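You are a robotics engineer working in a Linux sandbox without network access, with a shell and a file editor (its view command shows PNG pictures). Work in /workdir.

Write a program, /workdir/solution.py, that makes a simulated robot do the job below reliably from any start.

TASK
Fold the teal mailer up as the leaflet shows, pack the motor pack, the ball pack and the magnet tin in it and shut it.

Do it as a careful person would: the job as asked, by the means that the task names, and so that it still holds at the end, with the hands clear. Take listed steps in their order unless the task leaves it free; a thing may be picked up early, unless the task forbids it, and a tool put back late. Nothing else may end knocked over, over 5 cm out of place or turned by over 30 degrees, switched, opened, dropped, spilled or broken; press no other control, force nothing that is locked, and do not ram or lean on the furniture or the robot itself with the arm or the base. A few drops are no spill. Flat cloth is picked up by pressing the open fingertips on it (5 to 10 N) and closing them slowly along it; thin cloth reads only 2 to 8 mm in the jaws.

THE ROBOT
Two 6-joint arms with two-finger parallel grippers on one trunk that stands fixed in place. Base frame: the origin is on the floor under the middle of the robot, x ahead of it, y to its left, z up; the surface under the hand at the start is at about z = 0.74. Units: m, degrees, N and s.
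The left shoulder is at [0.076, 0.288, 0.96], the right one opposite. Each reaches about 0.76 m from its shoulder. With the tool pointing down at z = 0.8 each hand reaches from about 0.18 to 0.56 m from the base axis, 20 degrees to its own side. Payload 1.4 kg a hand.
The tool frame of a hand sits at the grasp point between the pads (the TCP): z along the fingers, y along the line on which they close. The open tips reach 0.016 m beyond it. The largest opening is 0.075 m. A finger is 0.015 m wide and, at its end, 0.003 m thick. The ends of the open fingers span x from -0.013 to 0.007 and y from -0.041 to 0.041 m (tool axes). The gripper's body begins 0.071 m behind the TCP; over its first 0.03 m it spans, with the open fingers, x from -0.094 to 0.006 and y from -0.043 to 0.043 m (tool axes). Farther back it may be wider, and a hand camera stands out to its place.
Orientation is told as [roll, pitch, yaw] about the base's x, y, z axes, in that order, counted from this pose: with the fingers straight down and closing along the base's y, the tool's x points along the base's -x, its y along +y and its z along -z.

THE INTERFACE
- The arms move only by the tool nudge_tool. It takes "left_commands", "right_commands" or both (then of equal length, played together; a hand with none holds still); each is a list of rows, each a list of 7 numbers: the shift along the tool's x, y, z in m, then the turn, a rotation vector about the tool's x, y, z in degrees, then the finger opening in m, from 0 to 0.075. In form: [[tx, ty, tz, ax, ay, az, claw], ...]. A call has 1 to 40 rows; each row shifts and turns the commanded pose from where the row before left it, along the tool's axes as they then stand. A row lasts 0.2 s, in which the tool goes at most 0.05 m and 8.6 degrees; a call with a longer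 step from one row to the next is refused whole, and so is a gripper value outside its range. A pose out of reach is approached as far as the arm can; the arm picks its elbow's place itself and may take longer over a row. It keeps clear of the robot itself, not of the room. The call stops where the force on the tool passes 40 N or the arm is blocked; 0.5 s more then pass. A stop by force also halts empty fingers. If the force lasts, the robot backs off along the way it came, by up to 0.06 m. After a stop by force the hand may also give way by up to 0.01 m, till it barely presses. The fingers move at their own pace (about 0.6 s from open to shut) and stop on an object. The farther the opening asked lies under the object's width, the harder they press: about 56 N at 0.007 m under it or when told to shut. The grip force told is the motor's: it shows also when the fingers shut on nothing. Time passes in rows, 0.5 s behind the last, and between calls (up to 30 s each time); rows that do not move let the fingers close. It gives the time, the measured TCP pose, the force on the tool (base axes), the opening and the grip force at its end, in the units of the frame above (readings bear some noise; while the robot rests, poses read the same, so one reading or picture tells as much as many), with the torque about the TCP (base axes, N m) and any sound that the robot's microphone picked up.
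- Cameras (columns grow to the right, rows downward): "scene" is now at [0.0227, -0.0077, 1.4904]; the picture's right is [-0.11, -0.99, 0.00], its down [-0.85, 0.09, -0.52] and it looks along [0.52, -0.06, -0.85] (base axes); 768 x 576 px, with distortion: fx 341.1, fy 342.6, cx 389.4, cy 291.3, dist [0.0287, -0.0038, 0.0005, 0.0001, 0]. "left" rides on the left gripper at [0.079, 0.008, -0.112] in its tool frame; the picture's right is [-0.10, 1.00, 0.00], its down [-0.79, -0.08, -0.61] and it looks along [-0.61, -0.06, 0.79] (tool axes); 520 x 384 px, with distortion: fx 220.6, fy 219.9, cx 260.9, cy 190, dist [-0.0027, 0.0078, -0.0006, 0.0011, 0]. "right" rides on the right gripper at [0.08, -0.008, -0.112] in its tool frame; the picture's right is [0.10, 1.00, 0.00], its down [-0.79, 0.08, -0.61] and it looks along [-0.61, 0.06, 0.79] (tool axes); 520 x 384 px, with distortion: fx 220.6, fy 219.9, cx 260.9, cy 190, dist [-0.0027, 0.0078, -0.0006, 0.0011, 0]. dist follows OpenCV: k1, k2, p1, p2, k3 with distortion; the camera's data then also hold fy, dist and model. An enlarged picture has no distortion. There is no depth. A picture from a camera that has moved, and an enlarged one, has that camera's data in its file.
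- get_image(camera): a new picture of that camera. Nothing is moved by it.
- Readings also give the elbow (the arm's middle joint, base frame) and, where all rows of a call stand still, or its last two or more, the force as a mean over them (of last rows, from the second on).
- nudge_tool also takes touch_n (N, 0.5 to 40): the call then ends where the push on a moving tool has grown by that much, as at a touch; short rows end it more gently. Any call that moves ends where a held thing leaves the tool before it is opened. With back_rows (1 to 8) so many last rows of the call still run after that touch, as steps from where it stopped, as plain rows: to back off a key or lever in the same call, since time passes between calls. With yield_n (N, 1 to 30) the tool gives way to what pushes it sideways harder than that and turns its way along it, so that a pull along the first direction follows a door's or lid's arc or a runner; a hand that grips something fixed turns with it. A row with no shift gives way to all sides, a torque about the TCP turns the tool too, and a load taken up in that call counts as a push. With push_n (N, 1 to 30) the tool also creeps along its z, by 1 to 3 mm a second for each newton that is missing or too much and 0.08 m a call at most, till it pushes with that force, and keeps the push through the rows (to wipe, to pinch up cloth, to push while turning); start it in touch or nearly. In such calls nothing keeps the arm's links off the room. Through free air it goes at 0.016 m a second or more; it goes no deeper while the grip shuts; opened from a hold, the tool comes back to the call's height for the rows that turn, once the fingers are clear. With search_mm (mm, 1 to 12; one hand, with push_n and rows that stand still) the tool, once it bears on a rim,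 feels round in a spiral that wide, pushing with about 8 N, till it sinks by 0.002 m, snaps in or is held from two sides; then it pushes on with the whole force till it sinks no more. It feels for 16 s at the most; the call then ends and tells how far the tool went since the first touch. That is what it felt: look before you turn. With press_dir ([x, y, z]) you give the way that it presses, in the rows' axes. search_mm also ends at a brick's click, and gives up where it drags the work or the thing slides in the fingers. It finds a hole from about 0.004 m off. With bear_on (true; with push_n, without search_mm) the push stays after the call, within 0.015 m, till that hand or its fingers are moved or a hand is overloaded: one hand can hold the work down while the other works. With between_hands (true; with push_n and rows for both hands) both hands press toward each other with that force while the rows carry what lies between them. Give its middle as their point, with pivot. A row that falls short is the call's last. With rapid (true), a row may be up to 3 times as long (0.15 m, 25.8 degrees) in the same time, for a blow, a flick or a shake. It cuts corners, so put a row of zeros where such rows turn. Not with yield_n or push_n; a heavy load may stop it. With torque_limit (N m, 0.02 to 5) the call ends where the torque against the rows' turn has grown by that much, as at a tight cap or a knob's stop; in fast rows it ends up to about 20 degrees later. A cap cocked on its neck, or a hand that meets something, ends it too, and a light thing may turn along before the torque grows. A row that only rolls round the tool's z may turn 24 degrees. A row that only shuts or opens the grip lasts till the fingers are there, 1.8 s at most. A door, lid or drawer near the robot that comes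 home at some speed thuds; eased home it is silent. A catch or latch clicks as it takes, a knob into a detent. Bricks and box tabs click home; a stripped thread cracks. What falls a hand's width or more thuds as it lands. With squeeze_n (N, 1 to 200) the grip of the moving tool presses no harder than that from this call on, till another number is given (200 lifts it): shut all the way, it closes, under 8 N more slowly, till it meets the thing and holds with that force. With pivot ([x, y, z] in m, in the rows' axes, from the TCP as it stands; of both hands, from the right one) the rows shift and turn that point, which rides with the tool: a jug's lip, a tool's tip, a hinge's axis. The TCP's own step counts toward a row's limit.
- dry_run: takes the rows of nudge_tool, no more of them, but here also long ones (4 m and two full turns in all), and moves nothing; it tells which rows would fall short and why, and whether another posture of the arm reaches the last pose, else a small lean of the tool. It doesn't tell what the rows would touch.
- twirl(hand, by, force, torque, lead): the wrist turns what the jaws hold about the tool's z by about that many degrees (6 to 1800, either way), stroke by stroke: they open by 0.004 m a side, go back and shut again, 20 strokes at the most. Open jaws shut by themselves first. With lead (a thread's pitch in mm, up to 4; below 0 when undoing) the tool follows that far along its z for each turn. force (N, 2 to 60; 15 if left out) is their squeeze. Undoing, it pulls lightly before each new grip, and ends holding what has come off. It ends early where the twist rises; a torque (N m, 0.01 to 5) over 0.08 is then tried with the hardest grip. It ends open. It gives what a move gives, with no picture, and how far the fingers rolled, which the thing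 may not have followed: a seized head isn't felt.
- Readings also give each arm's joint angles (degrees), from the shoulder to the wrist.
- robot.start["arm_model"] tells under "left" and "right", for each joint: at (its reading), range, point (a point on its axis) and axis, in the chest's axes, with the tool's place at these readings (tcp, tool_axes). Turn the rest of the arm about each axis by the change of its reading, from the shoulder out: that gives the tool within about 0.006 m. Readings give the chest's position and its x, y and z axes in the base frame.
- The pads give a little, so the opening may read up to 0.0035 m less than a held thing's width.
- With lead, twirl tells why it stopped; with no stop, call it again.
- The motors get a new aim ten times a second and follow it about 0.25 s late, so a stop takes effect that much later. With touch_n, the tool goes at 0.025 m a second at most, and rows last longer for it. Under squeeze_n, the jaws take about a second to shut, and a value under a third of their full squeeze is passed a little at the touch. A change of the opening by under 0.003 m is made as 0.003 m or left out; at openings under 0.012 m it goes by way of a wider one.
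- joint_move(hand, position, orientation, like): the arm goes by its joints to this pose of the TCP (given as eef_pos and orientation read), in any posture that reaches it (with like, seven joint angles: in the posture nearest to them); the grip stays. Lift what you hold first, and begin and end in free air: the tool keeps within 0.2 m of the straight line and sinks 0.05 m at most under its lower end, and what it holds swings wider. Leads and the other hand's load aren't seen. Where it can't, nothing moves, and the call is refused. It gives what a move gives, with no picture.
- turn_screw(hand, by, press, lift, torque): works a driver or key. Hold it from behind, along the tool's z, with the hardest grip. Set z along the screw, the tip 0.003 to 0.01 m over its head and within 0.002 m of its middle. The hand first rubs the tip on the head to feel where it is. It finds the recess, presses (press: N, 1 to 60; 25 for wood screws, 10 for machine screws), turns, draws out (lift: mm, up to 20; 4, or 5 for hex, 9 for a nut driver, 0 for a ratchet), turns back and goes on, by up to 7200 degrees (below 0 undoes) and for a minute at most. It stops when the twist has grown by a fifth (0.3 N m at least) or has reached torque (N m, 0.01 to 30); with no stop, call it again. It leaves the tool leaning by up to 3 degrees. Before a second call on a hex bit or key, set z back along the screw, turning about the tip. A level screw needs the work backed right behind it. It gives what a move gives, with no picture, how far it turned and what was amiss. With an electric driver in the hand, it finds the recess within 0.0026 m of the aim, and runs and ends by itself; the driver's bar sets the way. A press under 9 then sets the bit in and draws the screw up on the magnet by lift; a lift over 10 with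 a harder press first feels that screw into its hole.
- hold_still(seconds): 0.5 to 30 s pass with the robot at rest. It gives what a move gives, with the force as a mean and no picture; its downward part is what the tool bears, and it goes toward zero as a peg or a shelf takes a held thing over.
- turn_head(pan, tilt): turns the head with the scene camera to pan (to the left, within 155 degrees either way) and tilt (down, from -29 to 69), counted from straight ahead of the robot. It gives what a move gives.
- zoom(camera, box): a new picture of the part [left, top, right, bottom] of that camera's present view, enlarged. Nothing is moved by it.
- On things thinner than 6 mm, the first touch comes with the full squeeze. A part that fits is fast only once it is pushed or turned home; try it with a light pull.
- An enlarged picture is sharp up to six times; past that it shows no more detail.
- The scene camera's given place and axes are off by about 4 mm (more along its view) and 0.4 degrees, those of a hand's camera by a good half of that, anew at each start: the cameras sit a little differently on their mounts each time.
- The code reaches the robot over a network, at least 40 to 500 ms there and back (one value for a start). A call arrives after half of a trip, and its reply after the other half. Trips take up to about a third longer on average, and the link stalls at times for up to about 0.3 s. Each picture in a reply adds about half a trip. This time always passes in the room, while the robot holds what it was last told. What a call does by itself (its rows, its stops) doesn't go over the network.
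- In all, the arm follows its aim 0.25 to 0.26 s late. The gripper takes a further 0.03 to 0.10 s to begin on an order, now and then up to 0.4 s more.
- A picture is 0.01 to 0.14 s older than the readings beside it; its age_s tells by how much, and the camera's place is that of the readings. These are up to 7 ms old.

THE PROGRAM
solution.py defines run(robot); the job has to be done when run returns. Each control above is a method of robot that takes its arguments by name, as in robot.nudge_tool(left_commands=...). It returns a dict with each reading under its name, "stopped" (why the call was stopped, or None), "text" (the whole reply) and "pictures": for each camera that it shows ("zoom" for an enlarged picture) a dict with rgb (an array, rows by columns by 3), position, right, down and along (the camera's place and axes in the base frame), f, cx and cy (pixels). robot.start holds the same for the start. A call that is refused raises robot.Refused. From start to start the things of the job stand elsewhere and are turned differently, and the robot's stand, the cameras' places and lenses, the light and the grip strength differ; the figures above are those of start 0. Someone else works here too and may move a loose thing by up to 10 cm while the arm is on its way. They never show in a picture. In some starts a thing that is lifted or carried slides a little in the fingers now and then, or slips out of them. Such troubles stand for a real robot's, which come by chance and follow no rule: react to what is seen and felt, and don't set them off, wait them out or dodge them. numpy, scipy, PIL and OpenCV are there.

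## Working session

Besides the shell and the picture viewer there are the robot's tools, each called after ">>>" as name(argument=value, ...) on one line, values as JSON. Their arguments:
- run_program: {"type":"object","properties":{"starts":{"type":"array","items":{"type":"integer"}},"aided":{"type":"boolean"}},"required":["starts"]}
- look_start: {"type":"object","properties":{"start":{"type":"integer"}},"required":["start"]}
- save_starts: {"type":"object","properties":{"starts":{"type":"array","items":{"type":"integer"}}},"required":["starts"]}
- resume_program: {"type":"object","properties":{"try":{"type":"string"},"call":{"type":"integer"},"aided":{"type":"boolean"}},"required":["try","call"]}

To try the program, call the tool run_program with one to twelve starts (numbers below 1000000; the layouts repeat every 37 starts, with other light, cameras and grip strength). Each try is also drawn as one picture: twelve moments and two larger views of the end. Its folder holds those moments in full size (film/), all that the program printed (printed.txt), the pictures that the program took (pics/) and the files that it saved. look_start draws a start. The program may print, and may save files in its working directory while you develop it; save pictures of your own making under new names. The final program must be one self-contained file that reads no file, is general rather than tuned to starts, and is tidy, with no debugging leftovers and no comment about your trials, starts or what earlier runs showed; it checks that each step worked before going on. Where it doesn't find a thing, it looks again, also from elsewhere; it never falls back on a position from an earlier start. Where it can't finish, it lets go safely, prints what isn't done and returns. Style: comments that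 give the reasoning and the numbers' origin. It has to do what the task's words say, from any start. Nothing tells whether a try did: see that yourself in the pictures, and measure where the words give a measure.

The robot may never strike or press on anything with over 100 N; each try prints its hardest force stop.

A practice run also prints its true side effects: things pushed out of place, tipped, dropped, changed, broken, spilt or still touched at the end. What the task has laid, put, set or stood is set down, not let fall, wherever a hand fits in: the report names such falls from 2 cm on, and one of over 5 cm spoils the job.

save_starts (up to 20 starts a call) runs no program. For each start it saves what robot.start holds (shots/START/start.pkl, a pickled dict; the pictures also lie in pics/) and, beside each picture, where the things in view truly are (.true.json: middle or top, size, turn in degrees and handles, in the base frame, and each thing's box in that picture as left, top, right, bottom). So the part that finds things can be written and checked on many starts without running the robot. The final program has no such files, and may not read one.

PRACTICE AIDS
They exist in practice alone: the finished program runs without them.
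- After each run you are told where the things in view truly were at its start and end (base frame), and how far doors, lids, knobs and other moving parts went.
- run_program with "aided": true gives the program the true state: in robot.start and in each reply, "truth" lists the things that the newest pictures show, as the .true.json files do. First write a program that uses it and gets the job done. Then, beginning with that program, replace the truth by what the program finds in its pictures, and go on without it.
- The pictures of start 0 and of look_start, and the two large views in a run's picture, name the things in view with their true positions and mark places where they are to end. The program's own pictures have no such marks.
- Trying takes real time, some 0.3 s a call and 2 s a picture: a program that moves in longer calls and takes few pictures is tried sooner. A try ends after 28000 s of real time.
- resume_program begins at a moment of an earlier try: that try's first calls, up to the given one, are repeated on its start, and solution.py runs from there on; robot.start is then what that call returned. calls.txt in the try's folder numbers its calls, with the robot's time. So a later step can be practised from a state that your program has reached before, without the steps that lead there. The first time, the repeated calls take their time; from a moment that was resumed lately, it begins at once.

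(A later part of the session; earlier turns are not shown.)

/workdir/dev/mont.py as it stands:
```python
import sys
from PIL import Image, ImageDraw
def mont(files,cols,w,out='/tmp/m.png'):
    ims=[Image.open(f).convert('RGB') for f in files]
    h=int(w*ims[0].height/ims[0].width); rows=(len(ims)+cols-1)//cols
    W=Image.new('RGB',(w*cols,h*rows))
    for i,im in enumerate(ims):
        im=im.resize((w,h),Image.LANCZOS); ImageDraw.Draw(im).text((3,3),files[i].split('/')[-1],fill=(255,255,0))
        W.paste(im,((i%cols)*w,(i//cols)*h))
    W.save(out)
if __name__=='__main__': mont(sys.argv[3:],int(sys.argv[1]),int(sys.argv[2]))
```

>>> run_program(starts=[16,4], aided=true)

```text
start 16: the program ran to its end; ended at 117 s after 140 calls; force stops 0; side effects: none; picture: runs/019_start16/film.png
truly, at the start (base frame, m): teal mailer middle [0.42, 0.022, 0.741], turned -75.0 degrees; motor pack middle [0.406, 0.326, 0.749], turned 81.0 degrees; teal mailer inside top [0.424, 0.023, 0.743], turned -75.0 degrees; ball pack middle [0.538, 0.325, 0.748], turned 117.0 degrees; magnet tin middle [0.438, -0.264, 0.748], turned 77.0 degrees; teal mailer left inner wall middle [0.368, 0.215, 0.741], turned to 0.0 degrees (shut 90.0, open 0.0); teal mailer right front ear middle [0.37, -0.114, 0.741], turned to -0.0 degrees (shut 90.0, open 0.0); teal mailer left wall top middle [0.377, 0.181, 0.741], turned to 0.0 degrees (shut 90.0, open 0.0); teal mailer front wall middle [0.338, 0.0, 0.741], turned to 0.0 degrees (shut 90.0, open 0.0); teal mailer left outer wall middle [0.386, 0.148, 0.741], turned to -0.0 degrees (shut 90.0, open 0.0); teal mailer left front ear middle [0.308, 0.115, 0.741], turned to -0.0 degrees (shut 90.0, open 0.0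); teal mailer right outer wall middle [0.454, -0.103, 0.741], turned to -0.0 degrees (shut 90.0, open 0.0); teal mailer right wall top middle [0.463, -0.137, 0.741], turned to 0.0 degrees (shut 90.0, open 0.0); teal mailer left back ear middle [0.47, 0.159, 0.741], turned to 0.0 degrees (shut 90.0, open 0.0); teal mailer right inner wall middle [0.472, -0.17, 0.741], turned to 0.0 degrees (shut 90.0, open 0.0); teal mailer right back ear middle [0.533, -0.07, 0.741], turned to 0.0 degrees (shut 90.0, open 0.0)
truly, at the end (base frame, m): teal mailer middle [0.42, 0.022, 0.741], turned -75.0 degrees; motor pack middle [0.406, 0.326, 0.749], turned 81.0 degrees; teal mailer inside top [0.424, 0.023, 0.743], turned -75.0 degrees; ball pack middle [0.538, 0.325, 0.748], turned 117.0 degrees; magnet tin middle [0.438, -0.264, 0.748], turned 77.0 degrees; teal mailer left inner wall middle [0.368, 0.215, 0.741], turned to 0.0 degrees (shut 90.0, open 0.0); teal mailer left wall top middle [0.377, 0.181, 0.741], turned to 0.0 degrees (shut 90.0, open 0.0); teal mailer left outer wall middle [0.386, 0.148, 0.741], turned to -0.0 degrees (shut 90.0, open 0.0); teal mailer left front ear middle [0.308, 0.115, 0.741], turned to -0.0 degrees (shut 90.0, open 0.0); teal mailer right front ear middle [0.37, -0.114, 0.741], turned to -0.0 degrees (shut 90.0, open 0.0); teal mailer right inner wall middle [0.472, -0.17, 0.741], turned to 0.0 degrees (shut 90.0, open 0.0); teal mailer left back ear middle [0.47, 0.159, 0.741], turned to 0.0 degrees (shut 90.0, open 0.0); teal mailer right wall top middle [0.463, -0.137, 0.741], turned to 0.0 degrees (shut 90.0, open 0.0)
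truly, parts that move: teal mailer left inner wall turns from 90 (shut) to 0 (open) degrees: 0 at the start, 0 to 0 on the way, 0 at the end; teal mailer right front ear turns from 90 (shut) to 0 (open) degrees: -0 at the start, -0 to -0 on the way, -0 at the end; teal mailer left wall top turns from 90 (shut) to 0 (open) degrees: 0 at the start, 0 to 0 on the way, 0 at the end; teal mailer front wall turns from 90 (shut) to 0 (open) degrees: 0 at the start, 0 to 0 on the way, 0 at the end; teal mailer left outer wall turns from 90 (shut) to 0 (open) degrees: -0 at the start, -0 to -0 on the way, -0 at the end; teal mailer left front ear turns from 90 (shut) to 0 (open) degrees: -0 at the start, -0 to -0 on the way, -0 at the end; teal mailer right outer wall turns from 90 (shut) to 0 (open) degrees: -0 at the start, -0 to -0 on the way, -0 at the end; teal mailer right wall top turns from 90 (shut) to 0 (open) degrees: 0 at the start, 0 to 0 on the way, 0 at the end

start 4: the program ran to its end; ended at 139 s after 140 calls; force stops 0; side effects: none; picture: runs/019_start4/film.png
truly, at the start (base frame, m): teal mailer middle [0.412, -0.024, 0.741], turned -104.0 degrees; motor pack middle [0.461, 0.246, 0.749], turned 147.0 degrees; teal mailer inside top [0.416, -0.025, 0.743], turned -104.0 degrees; ball pack middle [0.581, 0.216, 0.748], turned -151.0 degrees; magnet tin middle [0.507, -0.452, 0.748], turned -129.0 degrees; teal mailer right front ear middle [0.302, -0.119, 0.741], turned to -0.0 degrees (shut 90.0, open 0.0); teal mailer right outer wall middle [0.381, -0.15, 0.741], turned to -0.0 degrees (shut 90.0, open 0.0); teal mailer right wall top middle [0.373, -0.184, 0.741], turned to 0.0 degrees (shut 90.0, open 0.0); teal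 mailer right inner wall middle [0.365, -0.217, 0.741], turned to 0.0 degrees (shut 90.0, open 0.0); teal mailer left front ear middle [0.359, 0.111, 0.741], turned to -0.0 degrees (shut 90.0, open 0.0); teal mailer front wall middle [0.33, -0.004, 0.741], turned to 0.0 degrees (shut 90.0, open 0.0); teal mailer right back ear middle [0.466, -0.159, 0.741], turned to 0.0 degrees (shut 90.0, open 0.0); teal mailer left outer wall middle [0.443, 0.102, 0.741], turned to -0.0 degrees (shut 90.0, open 0.0); teal mailer back wall middle [0.495, -0.044, 0.741], turned to -0.0 degrees (shut 90.0, open 0.0); teal mailer left wall top middle [0.452, 0.136, 0.741], turned to 0.0 degrees (shut 90.0, open 0.0); teal mailer left inner wall middle [0.46, 0.169, 0.741], turned to 0.0 degrees (shut 90.0, open 0.0)
truly, at the end (base frame, m): teal mailer middle [0.412, -0.024, 0.741], turned -104.0 degrees; motor pack middle [0.461, 0.246, 0.749], turned 147.0 degrees; teal mailer inside top [0.416, -0.025, 0.743], turned -104.0 degrees; ball pack middle [0.581, 0.216, 0.748], turned -151.0 degrees; magnet tin middle [0.507, -0.452, 0.748], turned -129.0 degrees; teal mailer right inner wall middle [0.365, -0.217, 0.741], turned to 0.0 degrees (shut 90.0, open 0.0); teal mailer right wall top middle [0.373, -0.184, 0.741], turned to 0.0 degrees (shut 90.0, open 0.0); teal mailer right outer wall middle [0.381, -0.15, 0.741], turned to -0.0 degrees (shut 90.0, open 0.0); teal mailer right front ear middle [0.302, -0.119, 0.741], turned to -0.0 degrees (shut 90.0, open 0.0); teal mailer left inner wall middle [0.46, 0.169, 0.741], turned to 0.0 degrees (shut 90.0, open 0.0); teal mailer left front ear middle [0.359, 0.111, 0.741], turned to -0.0 degrees (shut 90.0, open 0.0); teal mailer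 right back ear middle [0.466, -0.159, 0.741], turned to 0.0 degrees (shut 90.0, open 0.0); teal mailer left wall top middle [0.452, 0.136, 0.741], turned to 0.0 degrees (shut 90.0, open 0.0)
truly, parts that move: teal mailer right front ear turns from 90 (shut) to 0 (open) degrees: -0 at the start, -0 to -0 on the way, -0 at the end; teal mailer right outer wall turns from 90 (shut) to 0 (open) degrees: -0 at the start, -0 to -0 on the way, -0 at the end; teal mailer right wall top turns from 90 (shut) to 0 (open) degrees: 0 at the start, 0 to 0 on the way, 0 at the end; teal mailer right inner wall turns from 90 (shut) to 0 (open) degrees: 0 at the start, 0 to 0 on the way, 0 at the end; teal mailer left front ear turns from 90 (shut) to 0 (open) degrees: -0 at the start, -0 to -0 on the way, -0 at the end; teal mailer front wall turns from 90 (shut) to 0 (open) degrees: 0 at the start, 0 to 0 on the way, 0 at the end; teal mailer right back ear turns from 90 (shut) to 0 (open) degrees: 0 at the start, 0 to 0 on the way, 0 at the end; teal mailer left outer wall turns from 90 (shut) to 0 (open) degrees: -0 at the start, -0 to -0 on the way, -0 at the end
```

```bash
cd /workdir; ls -d runs/* | tail -2; python3 dev/mont.py 4 400 $(ls $(ls -d runs/* | tail -1)/pics/*left.png | sed -n '2,9p')
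```

```text
runs/019_start16
runs/019_start4
```

View /tmp/m.png

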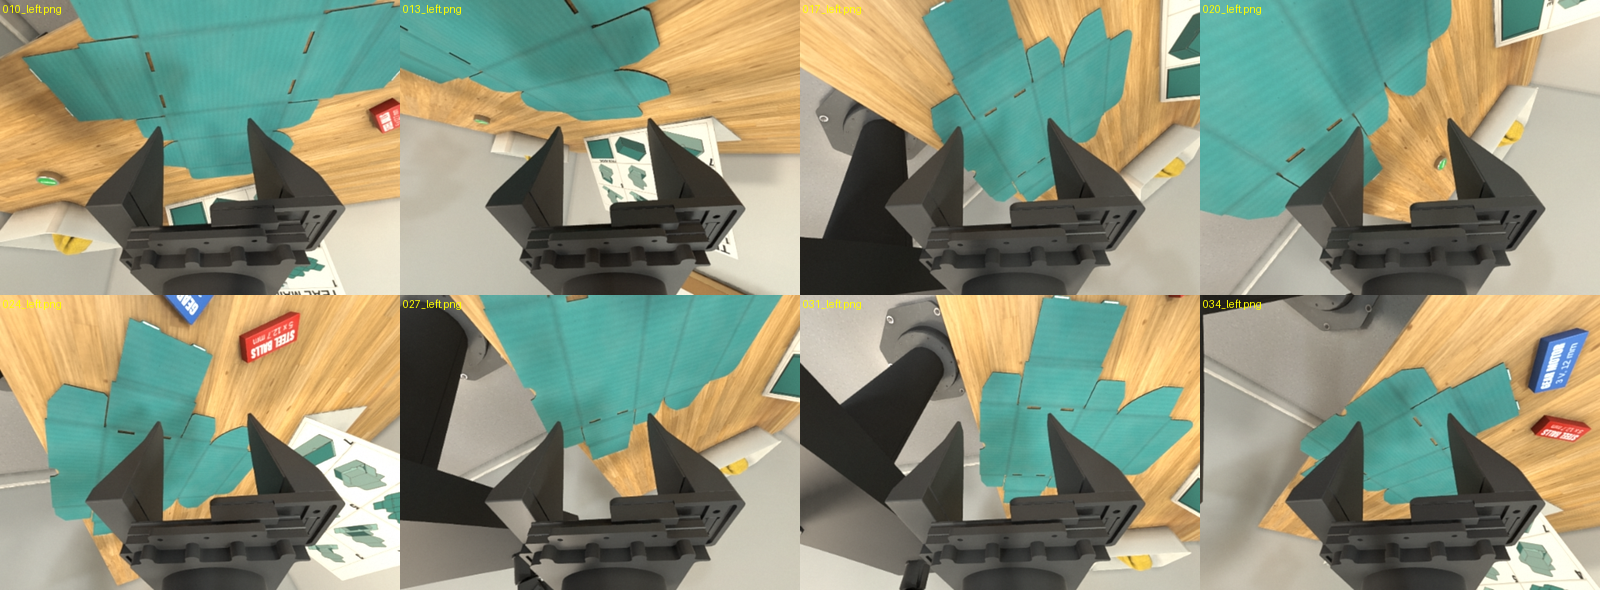

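```bash
cd /workdir; ls; ls dev runs; cat dev/kin.py dev/h.py dev/e3.py
```

```text
dev
pics
runs
shots
solution.py
start0
dev:
e1.py
e2.py
e3.py
h.py
kin.py
mont.py

runs:
002_start0
003_start0
004_start0
005_start0
006_start19
007_start19
008_start19
009_start19
010_start19
011_start19
012_start16
013_start16
014_start19
015_start16
016_start16
017_start19
018_start19
019_start16
019_start4
import numpy as np
from scipy.spatial.transform import Rotation as Rot
DOWN=np.diag([-1.,1.,-1.])
def R_of(rpy): return Rot.from_euler('xyz',rpy,degrees=True).as_matrix()@DOWN
def rpy_of(R): return Rot.from_matrix(R@DOWN.T).as_euler('xyz',degrees=True)
class Arm:
    def __init__(s,m,chest):
        k=[0,1,3,4,5,6]
        s.at=np.array(m['at'])[k]; s.rng=np.array(m['range'])[k]; s.pt=np.array(m['point'])[k]+chest
        s.ax=np.array(m['axis'])[k]; s.ax/=np.linalg.norm(s.ax,axis=1)[:,None]
        s.tcp=np.array(m['tcp'])+chest; s.R=Rot.from_matrix(np.array(m['tool_axes']).T).as_matrix()
    def fk(s,q,full=False):
        R=np.eye(3); t=np.zeros(3); P=[];A=[]
        for i in range(6):
            P.append(R@s.pt[i]+t); A.append(R@s.ax[i])
            Ri=Rot.from_rotvec(s.ax[i]*np.radians(q[i]-s.at[i])).as_matrix()
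            t=R@(s.pt[i]-Ri@s.pt[i])+t; R=R@Ri
        if full: return R@s.tcp+t,R@s.R,np.array(P),np.array(A)
        return R@s.tcp+t,R@s.R
    def ik(s,p,R,q0,it=60):
        q=np.array(q0,float)
        for _ in range(it):
            pp,RR,P,A=s.fk(q,True)
            e=np.r_[p-pp,0.2*Rot.from_matrix(R@RR.T).as_rotvec()]
            if np.linalg.norm(e)<1e-4: break
            J=np.r_[np.cross(A,pp-P).T,0.2*A.T]
            dq=np.degrees(np.linalg.solve(J.T@J+1e-4*np.eye(6),J.T@e))
            dq*=min(1,20/np.abs(dq).max())
            q=np.clip(q+dq,s.rng[:,0],s.rng[:,1])
        return q,np.linalg.norm(e)
np.set_printoptions(precision=1,suppress=True,linewidth=200)
def unit(v): v=np.asarray(v,float); return v/np.linalg.norm(v)
def frame(z,x=None,y=None):
    z=unit(z)
    if x is not None: x=np.asarray(x,float); x=unit(x-z*(x@z)); return np.c_[x,np.cross(z,x),z]
    y=np.asarray(y,float); y=unit(y-z*(y@z)); return np.c_[np.cross(y,z),y,z]
def rot(ax,deg): return Rot.from_rotvec(unit(ax)*np.radians(deg)).as_matrix()
def proj(c,P):
    d=np.asarray(P)-c['position']; z=d@c['along']
    return np.stack([d@c['right']/z*c['f']+c['cx'], d@c['down']/z*c['f']+c['cy']],-1)
SH={'left front ear':'LFE','right front ear':'RFE','front wall':'FW','right outer wall':'RO','right wall top':'RT','left outer wall':'LO','left wall top':'LT','right inner wall':'RI','left inner wall':'LI','right back ear':'RBE','left back ear':'LBE','back wall':'BW','lid':'LID','left lid wing':'LW','right lid wing':'RW'}
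class H:
    """dev harness; poses in the box frame, mm, of the finger TIP (16 mm beyond the TCP)"""
    def __init__(s,robot):
        s.robot=robot; s.r=robot.start; s.cmd={}; s.op={}; s.ang={}; s.loud=True
        s.cam=robot.start['pictures'].get('scene') if 'pictures' in robot.start else None
        if 'left_eef_pos' not in s.r: s.r=robot.hold_still(seconds=.5)
        for h in ('left','right'): s.sync(h); s.op[h]=min(.075,max(0,s.r[h+'_opening']))
        s.O=None; s.truth(robot.start)
    def truth(s,r,say=False):
        out=[]
        for t in r.get('truth',[]):
            if t['name']=='teal mailer':
                s.tb=(np.array(t['centre']),t['yaw'],t['tilt'])
                if s.O is None: s.setbox()
                out.append('box %s yaw %s tilt %s'%(t['centre'],t['yaw'],t['tilt']))
            elif 'now' in t:
                n=SH.get(t['name'][12:],t['name'][12:]); s.ang[n]=t['now']; out.append('%s %.0f'%(n,t['now']) if abs(t['now'])>9 or abs(t['now'])<.5 else '%s %.1f'%(n,t['now']))
        if say and s.loud: print('   truth:',', '.join(o for o in out if not o.endswith((' 0',' -0')) or o.startswith('box')))
    def setbox(s):
        s.O=np.r_[s.tb[0][:2],.74]; s.B=rot([0,0,1],s.tb[1])
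    def sync(s,h): s.cmd[h]=(np.array(s.r[h+'_eef_pos']),R_of(s.r[h+'_orientation']))
    def W(s,p,R): R=s.B@R; return s.O+s.B@np.asarray(p,float)/1000-R[:,2]*.016,R
    def tip(s,h):
        R=R_of(s.r[h+'_orientation']); return s.B.T@(np.array(s.r[h+'_eef_pos'])+.016*R[:,2]-s.O)*1000
    def ctip(s,h): p,R=s.cmd[h]; return s.B.T@(p+.016*R[:,2]-s.O)*1000
    def say(s,tag,hs=('left','right')):
        t='%-10s t=%.1f'%(tag,s.r['time_s'])
        for h in hs:
            e=np.degrees(Rot.from_matrix(R_of(s.r[h+'_orientation'])@s.cmd[h][1].T).as_rotvec())
            t+=' | %s tip %s err %s rot %.1f F %s op %.1f'%(h[0],s.tip(h),s.tip(h)-s.ctip(h),np.linalg.norm(e),s.B.T@np.array(s.r[h+'_wrist_force']),s.r[h+'_opening']*1000)
        snd=[l for l in s.r['text'].split('\n') if not l.startswith(('time_s','left_','right_','chest','head','left joints','right joints','stop'))]
        print(t,(s.r['stopped'] or '')[:110],snd or '')
    def jm(s,h,p,R,**k):
        p,R=s.W(p,R); s.jmw(h,p,R,**k)
    def jmw(s,h,p,R,**k):
        s.r=s.robot.joint_move(hand=h,position=[float(v) for v in p],orientation=[float(v) for v in rpy_of(R)],**k); s.cmd[h]=(np.array(p),R)
    def rows(s,h,wps,step,n=None):
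        p,R=s.cmd[h]; op=s.op[h]; out=[]
        for i,w in enumerate(wps):
            p1,R1=s.W(w[0],w[1]); o1=w[2]/1000 if len(w)>2 else op
            rv=Rot.from_matrix(R.T@R1).as_rotvec()
            k=n[i] if n else max(1,int(np.ceil(max(np.linalg.norm(p1-p)*1000/step,np.degrees(np.linalg.norm(rv))/8))))
            Ra=R; d=(p1-p)/k
            for j in range(k):
                out.append([*map(float,Ra.T@d),*map(float,np.degrees(rv/k)),float(o1)]); Ra=Ra@Rot.from_rotvec(rv/k).as_matrix()
            p,R,op=p1,R1,o1
        return out,(p,R),op
    def go(s,tag,left=None,right=None,step=20,**k):
        rows={};end={}
        for h,w in (('left',left),('right',right)):
            if w is not None:
                if not isinstance(w,list): w=[w]
                rows[h],end[h],s.op[h]=s.rows(h,w,step)
        n=max(map(len,rows.values()))
        for h in rows: rows[h]+=[[0,0,0,0,0,0,s.op[h]]]*(n-len(rows[h]))
        for i in range(0,n,40):
            s.r=s.robot.nudge_tool(**{h+'_commands':v[i:i+40] for h,v in rows.items()},**k)
            short='out of reach' in s.r['text']
            if s.r['stopped'] or short: break
        if short: raise RuntimeError(tag+str([l for l in s.r['text'].split('\n') if 'out of reach' in l]))
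        for h in rows:
            if s.r['stopped'] or short: s.sync(h)
            else: s.cmd[h]=end[h]
        if tag: s.say(tag,list(rows))
    def look(s,ctr=(0,40,30),half=110):
        if s.cam is None: s.cam=s.robot.get_image(camera='scene')['pictures']['scene']
        u=proj(s.cam,s.O+s.B@np.array(ctr)/1000)
        r=s.robot.zoom(camera='scene',box=[int(u[0]-half),int(u[1]-half*.75),int(u[0]+half),int(u[1]+half*.75)]); s.truth(r,True); return r
    def peek(s,h):
        r=s.robot.get_image(camera=h); s.truth(r,True); return r
DN=frame([0,0,-1],x=[0,-1,0])
def pose(az,el,roll=0):
    """tool z at azimuth az (deg from +X) and el below horizontal; roll 0: camera (+x) underneath, y level"""
    a,e=np.radians([az,el]); z=np.array([np.cos(a)*np.cos(e),np.sin(a)*np.cos(e),-np.sin(e)])
    x=np.array([-np.cos(a)*np.sin(e),-np.sin(a)*np.sin(e),-np.cos(e)])
    return frame(z,x=x)@rot([0,0,1],roll)
def run(robot):
    import pickle
    s=H(robot); s.loud=False; rng=np.random.default_rng(1); out=[]
    park={'left':[0.25,0.42,1.0],'right':[0.25,-0.42,1.0]}
    for h in park: s.jmw(h,park[h],DOWN)
    sc=[s.look((0,70,0),115),s.look((-130,0,0),64),s.look((130,0,0),64),s.look((0,200,0),64)]
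    arms={h:Arm(robot.start['arm_model'][h],np.array(robot.start['chest position'])) for h in park}
    for h,sg in (('left',1),('right',-1)):
        n=0
        while n<22:
            p=[rng.uniform(-200,80)*sg,rng.uniform(-110,130),rng.uniform(70,130)]
            R=pose(90-sg*rng.uniform(-10,100),rng.uniform(40,90),rng.uniform(-90,90))
            pw,Rw=s.W(p,R); q,e=arms[h].ik(pw,Rw,[20,40,80,40,90,0])
            if e>1e-3: continue
            try: s.jm(h,p,R)
            except robot.Refused as ex: continue
            s.r=robot.hold_still(seconds=.5)
            r=robot.get_image(camera=h); n+=1
            out.append((h,{k:v for k,v in s.r.items() if k!='pictures'},r['pictures'][h]))
        s.jmw(h,park[h],DOWN)
    pickle.dump(dict(out=out,sc=[r['pictures']['zoom'] for r in sc],tb=s.tb,start={k:v for k,v in robot.start.items() if k!='pictures'}),open('cal.pkl','wb'))
```

View /workdir/start0/pics/000_scene.png

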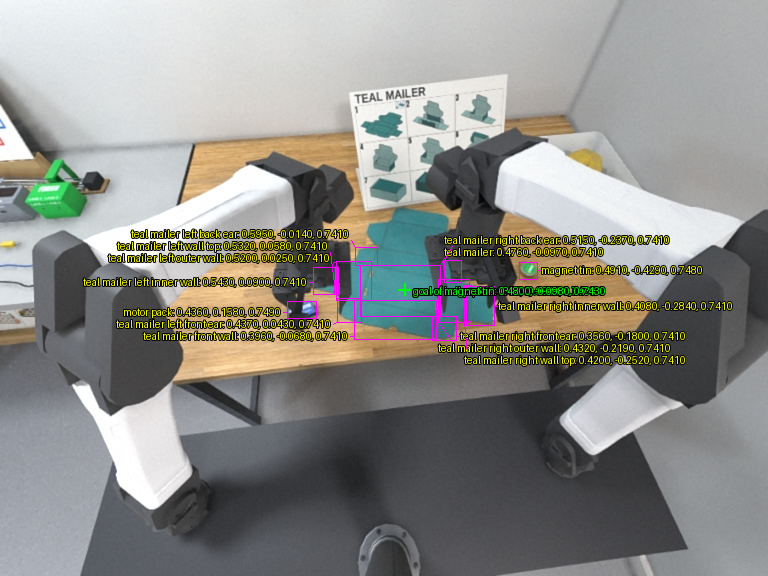

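```bash
cd /workdir; cat > /tmp/a.py <<'E'
import pickle,numpy as np,cv2
d=pickle.load(open('runs/019_start16/cal.pkl','rb'))
print(d['tb']); print(d['start'].keys())
for c in d['sc']: print({k:(v.shape if k=='rgb' else v) for k,v in c.items()})
h,r,c=d['out'][0]; print(h,r); print({k:(v.shape if k=='rgb' else v) for k,v in c.items()})
cv2.imwrite('/tmp/s0.png',d['sc'][0]['rgb'][...,::-1])
ims=[cv2.resize(o[2]['rgb'][...,::-1],None,fx=.6,fy=.6,interpolation=cv2.INTER_AREA) for o in d['out'][:16]]
cv2.imwrite('/tmp/m.png',np.vstack([np.hstack(ims[i*4:i*4+4]) for i in range(4)]))
print(d['start']['arm_model'])
E
python3 /tmp/a.py; cat shots/16/pics/*scene.true.json | head -c 1500
```

```text
(array([0.42 , 0.022, 0.741]), -75.0, 0)
dict_keys(['stopped', 'text', 'time_s', 'left_eef_pos', 'left_orientation', 'left_wrist_force', 'left_ft_torque', 'left_opening', 'left_grasp_force', 'left_joint angles', 'left_elbow', 'right_eef_pos', 'right_orientation', 'right_wrist_force', 'right_ft_torque', 'right_opening', 'right_grasp_force', 'right_joint angles', 'right_elbow', 'chest position', 'chest axes', 'head pan, tilt', 'truth', 'arm_model'])
{'position': array([ 0.0279, -0.005 ,  1.4962]), 'right': array([-0.0682, -0.9977,  0.    ]), 'down': array([-0.8042,  0.055 , -0.5918]), 'along': array([ 0.5904, -0.0404, -0.8061]), 'f': 1117.4, 'cx': 481.4, 'cy': 187.7, 'age_s': 0.036, 'rgb': (576, 768, 3)}
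{'position': array([ 0.0279, -0.005 ,  1.4962]), 'right': array([-0.0682, -0.9977,  0.    ]), 'down': array([-0.8042,  0.0549, -0.5918]), 'along': array([ 0.5904, -0.0403, -0.8061]), 'f': 2009.8, 'cx': 818.6, 'cy': -117.1, 'age_s': 0.043, 'rgb': (576, 768, 3)}
{'position': array([ 0.028 , -0.005 ,  1.4962]), 'right': array([-0.0681, -0.9977,  0.    ]), 'down': array([-0.8042,  0.0549, -0.5918]), 'along': array([ 0.5904, -0.0403, -0.8061]), 'f': 2002.3, 'cx': 224.5, 'cy': 62.9, 'age_s': 0.04, 'rgb': (576, 768, 3)}
{'position': array([ 0.028 , -0.005 ,  1.4962]), 'right': array([-0.0681, -0.9977,  0.    ]), 'down': array([-0.8042,  0.0549, -0.5918]), 'along': array([ 0.5904, -0.0403, -0.8061]), 'f': 2004.8, 'cx': 638.1, 'cy': 331.8, 'age_s': 0.048, 'rgb': (576, 768, 3)}
left {'stopped': None, 'text': 'time_s: 5.7\nleft_eef_pos: [0.5181, 0.1163, 0.8325]\nleft_orientation: [-8.9, -33.2, -62.6]\nleft_wrist_force: [-2.0, -0.5, 0.7]\nleft_mean force: [-2.16, 0.38, 0.98]\nleft_ft_torque: [0.02, -0.03, 0.01]\nleft_opening: 0.075\nleft_grasp_force: 0.1\nleft_joint angles: [15.3, 46.5, 0.0, 75.0, 41.5, 59.8, -45.4]\nleft_elbow: [0.2641, 0.2441, 1.1421]\nright_eef_pos: [0.2501, -0.4209, 1.0001]\nright_orientation: [-0.3, 0.0, 0.0]\nright_wrist_force: [-0.8, -0.7, -0.3]\nright_mean force: [0.02, -0.19, -0.2]\nright_ft_torque: [-0.05, 0.04, -0.02]\nright_opening: 0.075\nright_grasp_force: 0.1\nright_joint angles: [-27.2, -1.9, 0.0, 101.9, 79.9, 90.3, -27.2]\nright_elbow: [0.07, -0.3049, 1.2239]\nchest position: [-0.0, -0.0001, 0.96]\nchest axes: [[1.0, 0.0, 0.0], [0.0, 1.0, 0.0], [0.0, 0.0, 1.0]]\nhead pan, tilt: [-3.9, 53.7]', 'time_s': 5.7, 'left_eef_pos': [0.5181, 0.1163, 0.8325], 'left_orientation': [-8.9, -33.2, -62.6], 'left_wrist_force': [-2.0, -0.5, 0.7], 'left_mean force': [-2.16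, 0.38, 0.98], 'left_ft_torque': [0.02, -0.03, 0.01], 'left_opening': 0.075, 'left_grasp_force': 0.1, 'left_joint angles': [15.3, 46.5, 0.0, 75.0, 41.5, 59.8, -45.4], 'left_elbow': [0.2641, 0.2441, 1.1421], 'right_eef_pos': [0.2501, -0.4209, 1.0001], 'right_orientation': [-0.3, 0.0, 0.0], 'right_wrist_force': [-0.8, -0.7, -0.3], 'right_mean force': [0.02, -0.19, -0.2], 'right_ft_torque': [-0.05, 0.04, -0.02], 'right_opening': 0.075, 'right_grasp_force': 0.1, 'right_joint angles': [-27.2, -1.9, 0.0, 101.9, 79.9, 90.3, -27.2], 'right_elbow': [0.07, -0.3049, 1.2239], 'chest position': [-0.0, -0.0001, 0.96], 'chest axes': [[1.0, 0.0, 0.0], [0.0, 1.0, 0.0], [0.0, 0.0, 1.0]], 'head pan, tilt': [-3.9, 53.7], 'truth': [{'name': 'teal mailer', 'centre': [0.42, 0.022, 0.741], 'size': [0.196, 0.108, 0.003], 'yaw': -75.0, 'tilt': 0, 'foot_top_z': [0.74, 0.743]}, {'name': 'motor pack', 'centre': [0.406, 0.326, 0.749], 'size': [0.062, 0.034, 0.018], 'yaw': 81.0, 'tilt': 0, 'foot_top_z': [0.74, 0.758]}, {'name': 'teal mailer inside', 'top': [0.424, 0.023, 0.743], 'size': [0.152, 0.081], 'yaw': -75.0}, {'name': 'ball pack', 'centre': [0.538, 0.325, 0.748], 'size': [0.07, 0.03, 0.017], 'yaw': 117.0, 'tilt': 0, 'foot_top_z': [0.74, 0.757]}, {'name': 'magnet tin', 'centre': [0.438, -0.264, 0.748], 'size': [0.042, 0.042, 0.017], 'yaw': 77.0, 'tilt': 0, 'foot_top_z': [0.74, 0.757]}, {'name': 'teal mailer left back ear', 'centre': [0.47, 0.159, 0.741], 'handles': [[0.462, 0.175, 0.741]], 'moves': 'turns', 'axis': [0.97, 0.26, 0.0], 'pivot': [0.479, 0.136, 0.741], 'now': 0.0, 'shut_open': [90.0, 0.0]}, {'name': 'teal mailer left lid wing', 'centre': [0.555, 0.173, 0.741], 'handles': [[0.559, 0.198, 0.741]], 'moves': 'turns', 'axis': [0.97, 0.26, 0.0], 'pivot': [0.56, 0.15, 0.741], 'now': 0.0,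 'shut_open': [90.0, 0.0]}, {'name': 'teal mailer back wall', 'centre': [0.503, 0.045, 0.741], 'moves': 'turns', 'axis': [0.26, -0.97, 0.0], 'pivot': [0.472, 0.036, 0.741], 'now': -0.0, 'shut_open': [90.0, 0.0]}, {'name': 'teal mailer lid', 'centre': [0.584, 0.067, 0.741], 'moves': 'turns', 'axis': [0.26, -0.97, 0.0], 'pivot': [0.533, 0.053, 0.741], 'now': -0.0, 'shut_open': [90.0, 0.0]}, {'name': 'teal mailer left outer wall', 'centre': [0.386, 0.148, 0.741], 'moves': 'turns', 'axis': [0.97, 0.26, 0.0], 'pivot': [0.395, 0.117, 0.741], 'now': -0.0, 'shut_open': [90.0, 0.0]}, {'name': 'teal mailer tuck flap', 'centre': [0.661, 0.088, 0.741], 'handles': [[0.681, 0.093, 0.741]], 'moves': 'turns', 'axis': [0.26, -0.97, 0.0], 'pivot': [0.634, 0.08, 0.741], 'now': -0.0, 'shut_open': [90.0, 0.0]}, {'name': 'teal mailer left wall top', 'centre': [0.377, 0.181, 0.741], 'moves': 'turns', 'axis': [0.97, 0.26, 0.0], 'pivot': [0.378, 0.178, 0.741], 'now': 0.0, 'shut_open': [90.0, 0.0]}, {'name': 'teal mailer left inner wall', 'centre': [0.368, 0.215, 0.741], 'handles': [[0.362, 0.237, 0.741]], 'moves': 'turns', 'axis': [0.97, 0.26, 0.0], 'pivot': [0.376, 0.185, 0.741], 'now': 0.0, 'shut_open': [90.0, 0.0]}, {'name': 'teal mailer right lid wing', 'centre': [0.613, -0.04, 0.741], 'handles': [[0.629, -0.059, 0.741]], 'moves': 'turns', 'axis': [-0.97, -0.26, 0.0], 'pivot': [0.605, -0.018, 0.741], 'now': 0.0, 'shut_open': [90.0, 0.0]}, {'name': 'teal mailer right back ear', 'centre': [0.533, -0.07, 0.741], 'handles': [[0.534, -0.089, 0.741]], 'moves': 'turns', 'axis': [-0.97, -0.26, 0.0], 'pivot': [0.528, -0.047, 0.741], 'now': 0.0, 'shut_open': [90.0, 0.0]}, {'name': 'teal mailer left front ear', 'centre': [0.308, 0.115, 0.741], 'handles': [[0.307, 0.133, 0.741]], 'moves': 'turns', 'axis':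 [0.97, 0.26, 0.0], 'pivot': [0.312, 0.091, 0.741], 'now': -0.0, 'shut_open': [90.0, 0.0]}]}
{'position': array([0.4833, 0.2406, 0.8802]), 'right': array([ 0.9493,  0.305 , -0.0754]), 'down': array([ 0.1635, -0.2746,  0.9476]), 'along': array([ 0.2683, -0.9119, -0.3106]), 'f': 220.6, 'cx': 260.9, 'cy': 190.0, 'fy': 219.9, 'dist': array([-0.0027,  0.0078, -0.0006,  0.0011,  0.    ]), 'model': 'radial', 'age_s': 0.028, 'rgb': (384, 520, 3)}
{'left': {'at': [14.25, 10.91, 0.0, 98.79, 70.14, 90.12, 14.14], 'range': [[-148.0, 173.0], [-88.0, 118.0], [0.0, 0.0], [2.0, 175.0], [-88.0, 88.0], [2.0, 178.0], [-118.0, 118.0]], 'point': [[0.06, 0.3, -0.0409], [0.0794, 0.2951, 0.0], [0.0794, 0.2951, 0.0], [0.1278, 0.2828, 0.2592], [0.371, 0.221, 0.2331], [0.4095, 0.2113, 0.1592], [0.3713, 0.221, 0.1238]], 'axis': [[0.0, 0.0, -1.0], [0.2461, 0.9692, 0.0], [0.0, 0.0, 0.0], [0.2461, 0.9692, 0.0], [0.2461, 0.9692, 0.0], [0.9692, -0.2461, 0.0027], [-0.0031, -0.0014, 1.0]], 'slides': [False, False, False, False, False, False, False], 'tcp': [0.3277, 0.2213, -0.0073], 'tool_axes': [[-1.0, 0.0019, -0.0031], [0.0019, 1.0, 0.0014], [0.0031, 0.0014, -1.0]]}, 'right': {'at': [34.55, 22.08, 0.0, 84.29, 73.38, 89.7, 34.5], 'range': [[-148.0, 173.0], [-88.0, 118.0], [0.0, 0.0], [2.0, 175.0], [-88.0, 88.0], [2.0, 178.0], [-118.0, 118.0]], 'point': [[0.06, -0.3, -0.0409], [0.0765, -0.2886, 0.0], [0.0765, -0.2886, 0.0], [0.1582, -0.2324, 0.2446], [0.3657, -0.0894, 0.2332], [0.3985, -0.0669, 0.1594], [0.366, -0.089, 0.1239]], 'axis': [[0.0, 0.0, 1.0], [-0.5671, 0.8236, 0.0], [0.0, 0.0, 0.0], [-0.5671, 0.8236, 0.0], [-0.5671, 0.8236, 0.0], [-0.8236, -0.5671, -0.0045], [0.0007, 0.0068, -1.0]], 'slides': [False, False, False, False, False, False, False], 'tcp': [0.3221, -0.0882, -0.0071], 'tool_axes': [[-1.0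, -0.0009, -0.0007], [-0.0009, 1.0, 0.0068], [0.0007, 0.0068, -1.0]]}}
{"time_s": 0.0, "things": [{"name": "teal mailer", "centre": [0.42, 0.022, 0.741], "size": [0.196, 0.108, 0.003], "yaw": -75.0, "tilt": 0, "foot_top_z": [0.74, 0.743], "box": [324, 321, 412, 380]}, {"name": "motor pack", "centre": [0.406, 0.326, 0.749], "size": [0.062, 0.034, 0.018], "yaw": 81.0, "tilt": 0, "foot_top_z": [0.74, 0.758], "box": [225, 351, 258, 368]}, {"name": "teal mailer inside", "top": [0.424, 0.023, 0.743], "size": [0.152, 0.081], "yaw": -75.0}, {"name": "ball pack", "centre": [0.538, 0.325, 0.748], "size": [0.07, 0.03, 0.017], "yaw": 117.0, "tilt": 0, "foot_top_z": [0.74, 0.757], "box": [263, 307, 268, 315]}, {"name": "magnet tin", "centre": [0.438, -0.264, 0.748], "size": [0.042, 0.042, 0.017], "yaw": 77.0, "tilt": 0, "foot_top_z": [0.74, 0.757], "box": [471, 324, 489, 342]}, {"name": "teal mailer left inner wall", "centre": [0.368, 0.215, 0.741], "handles": [[0.362, 0.237, 0.741]], "moves": "turns", "axis": [0.97, 0.26, 0.0], "pivot": [0.376, 0.185, 0.741], "now": 0.0, "shut_open": [90.0, 0.0], "box": [271, 350, 304, 396]}, {"name": "teal mailer right front ear", "centre": [0.37, -0.114, 0.741], "handles": [[0.379, -0.131, 0.741]], "moves": "turns", "axis": [-0.97, -0.26, 0.0], "pivot": [0.362, -0.092, 0.741], "now": -0.0, "shut_open": [90.0, 0.0], "box": [412, 350, 437, 378]}, {"name": "teal mailer left wall top", "centre": [0.377, 0.181, 0.741], "moves": "turns", "axis": [0.97, 0.26, 0.0], "pivot": [0.378, 0.178, 0.741], "now": 0.0, "shut_open": [90.0, 
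```

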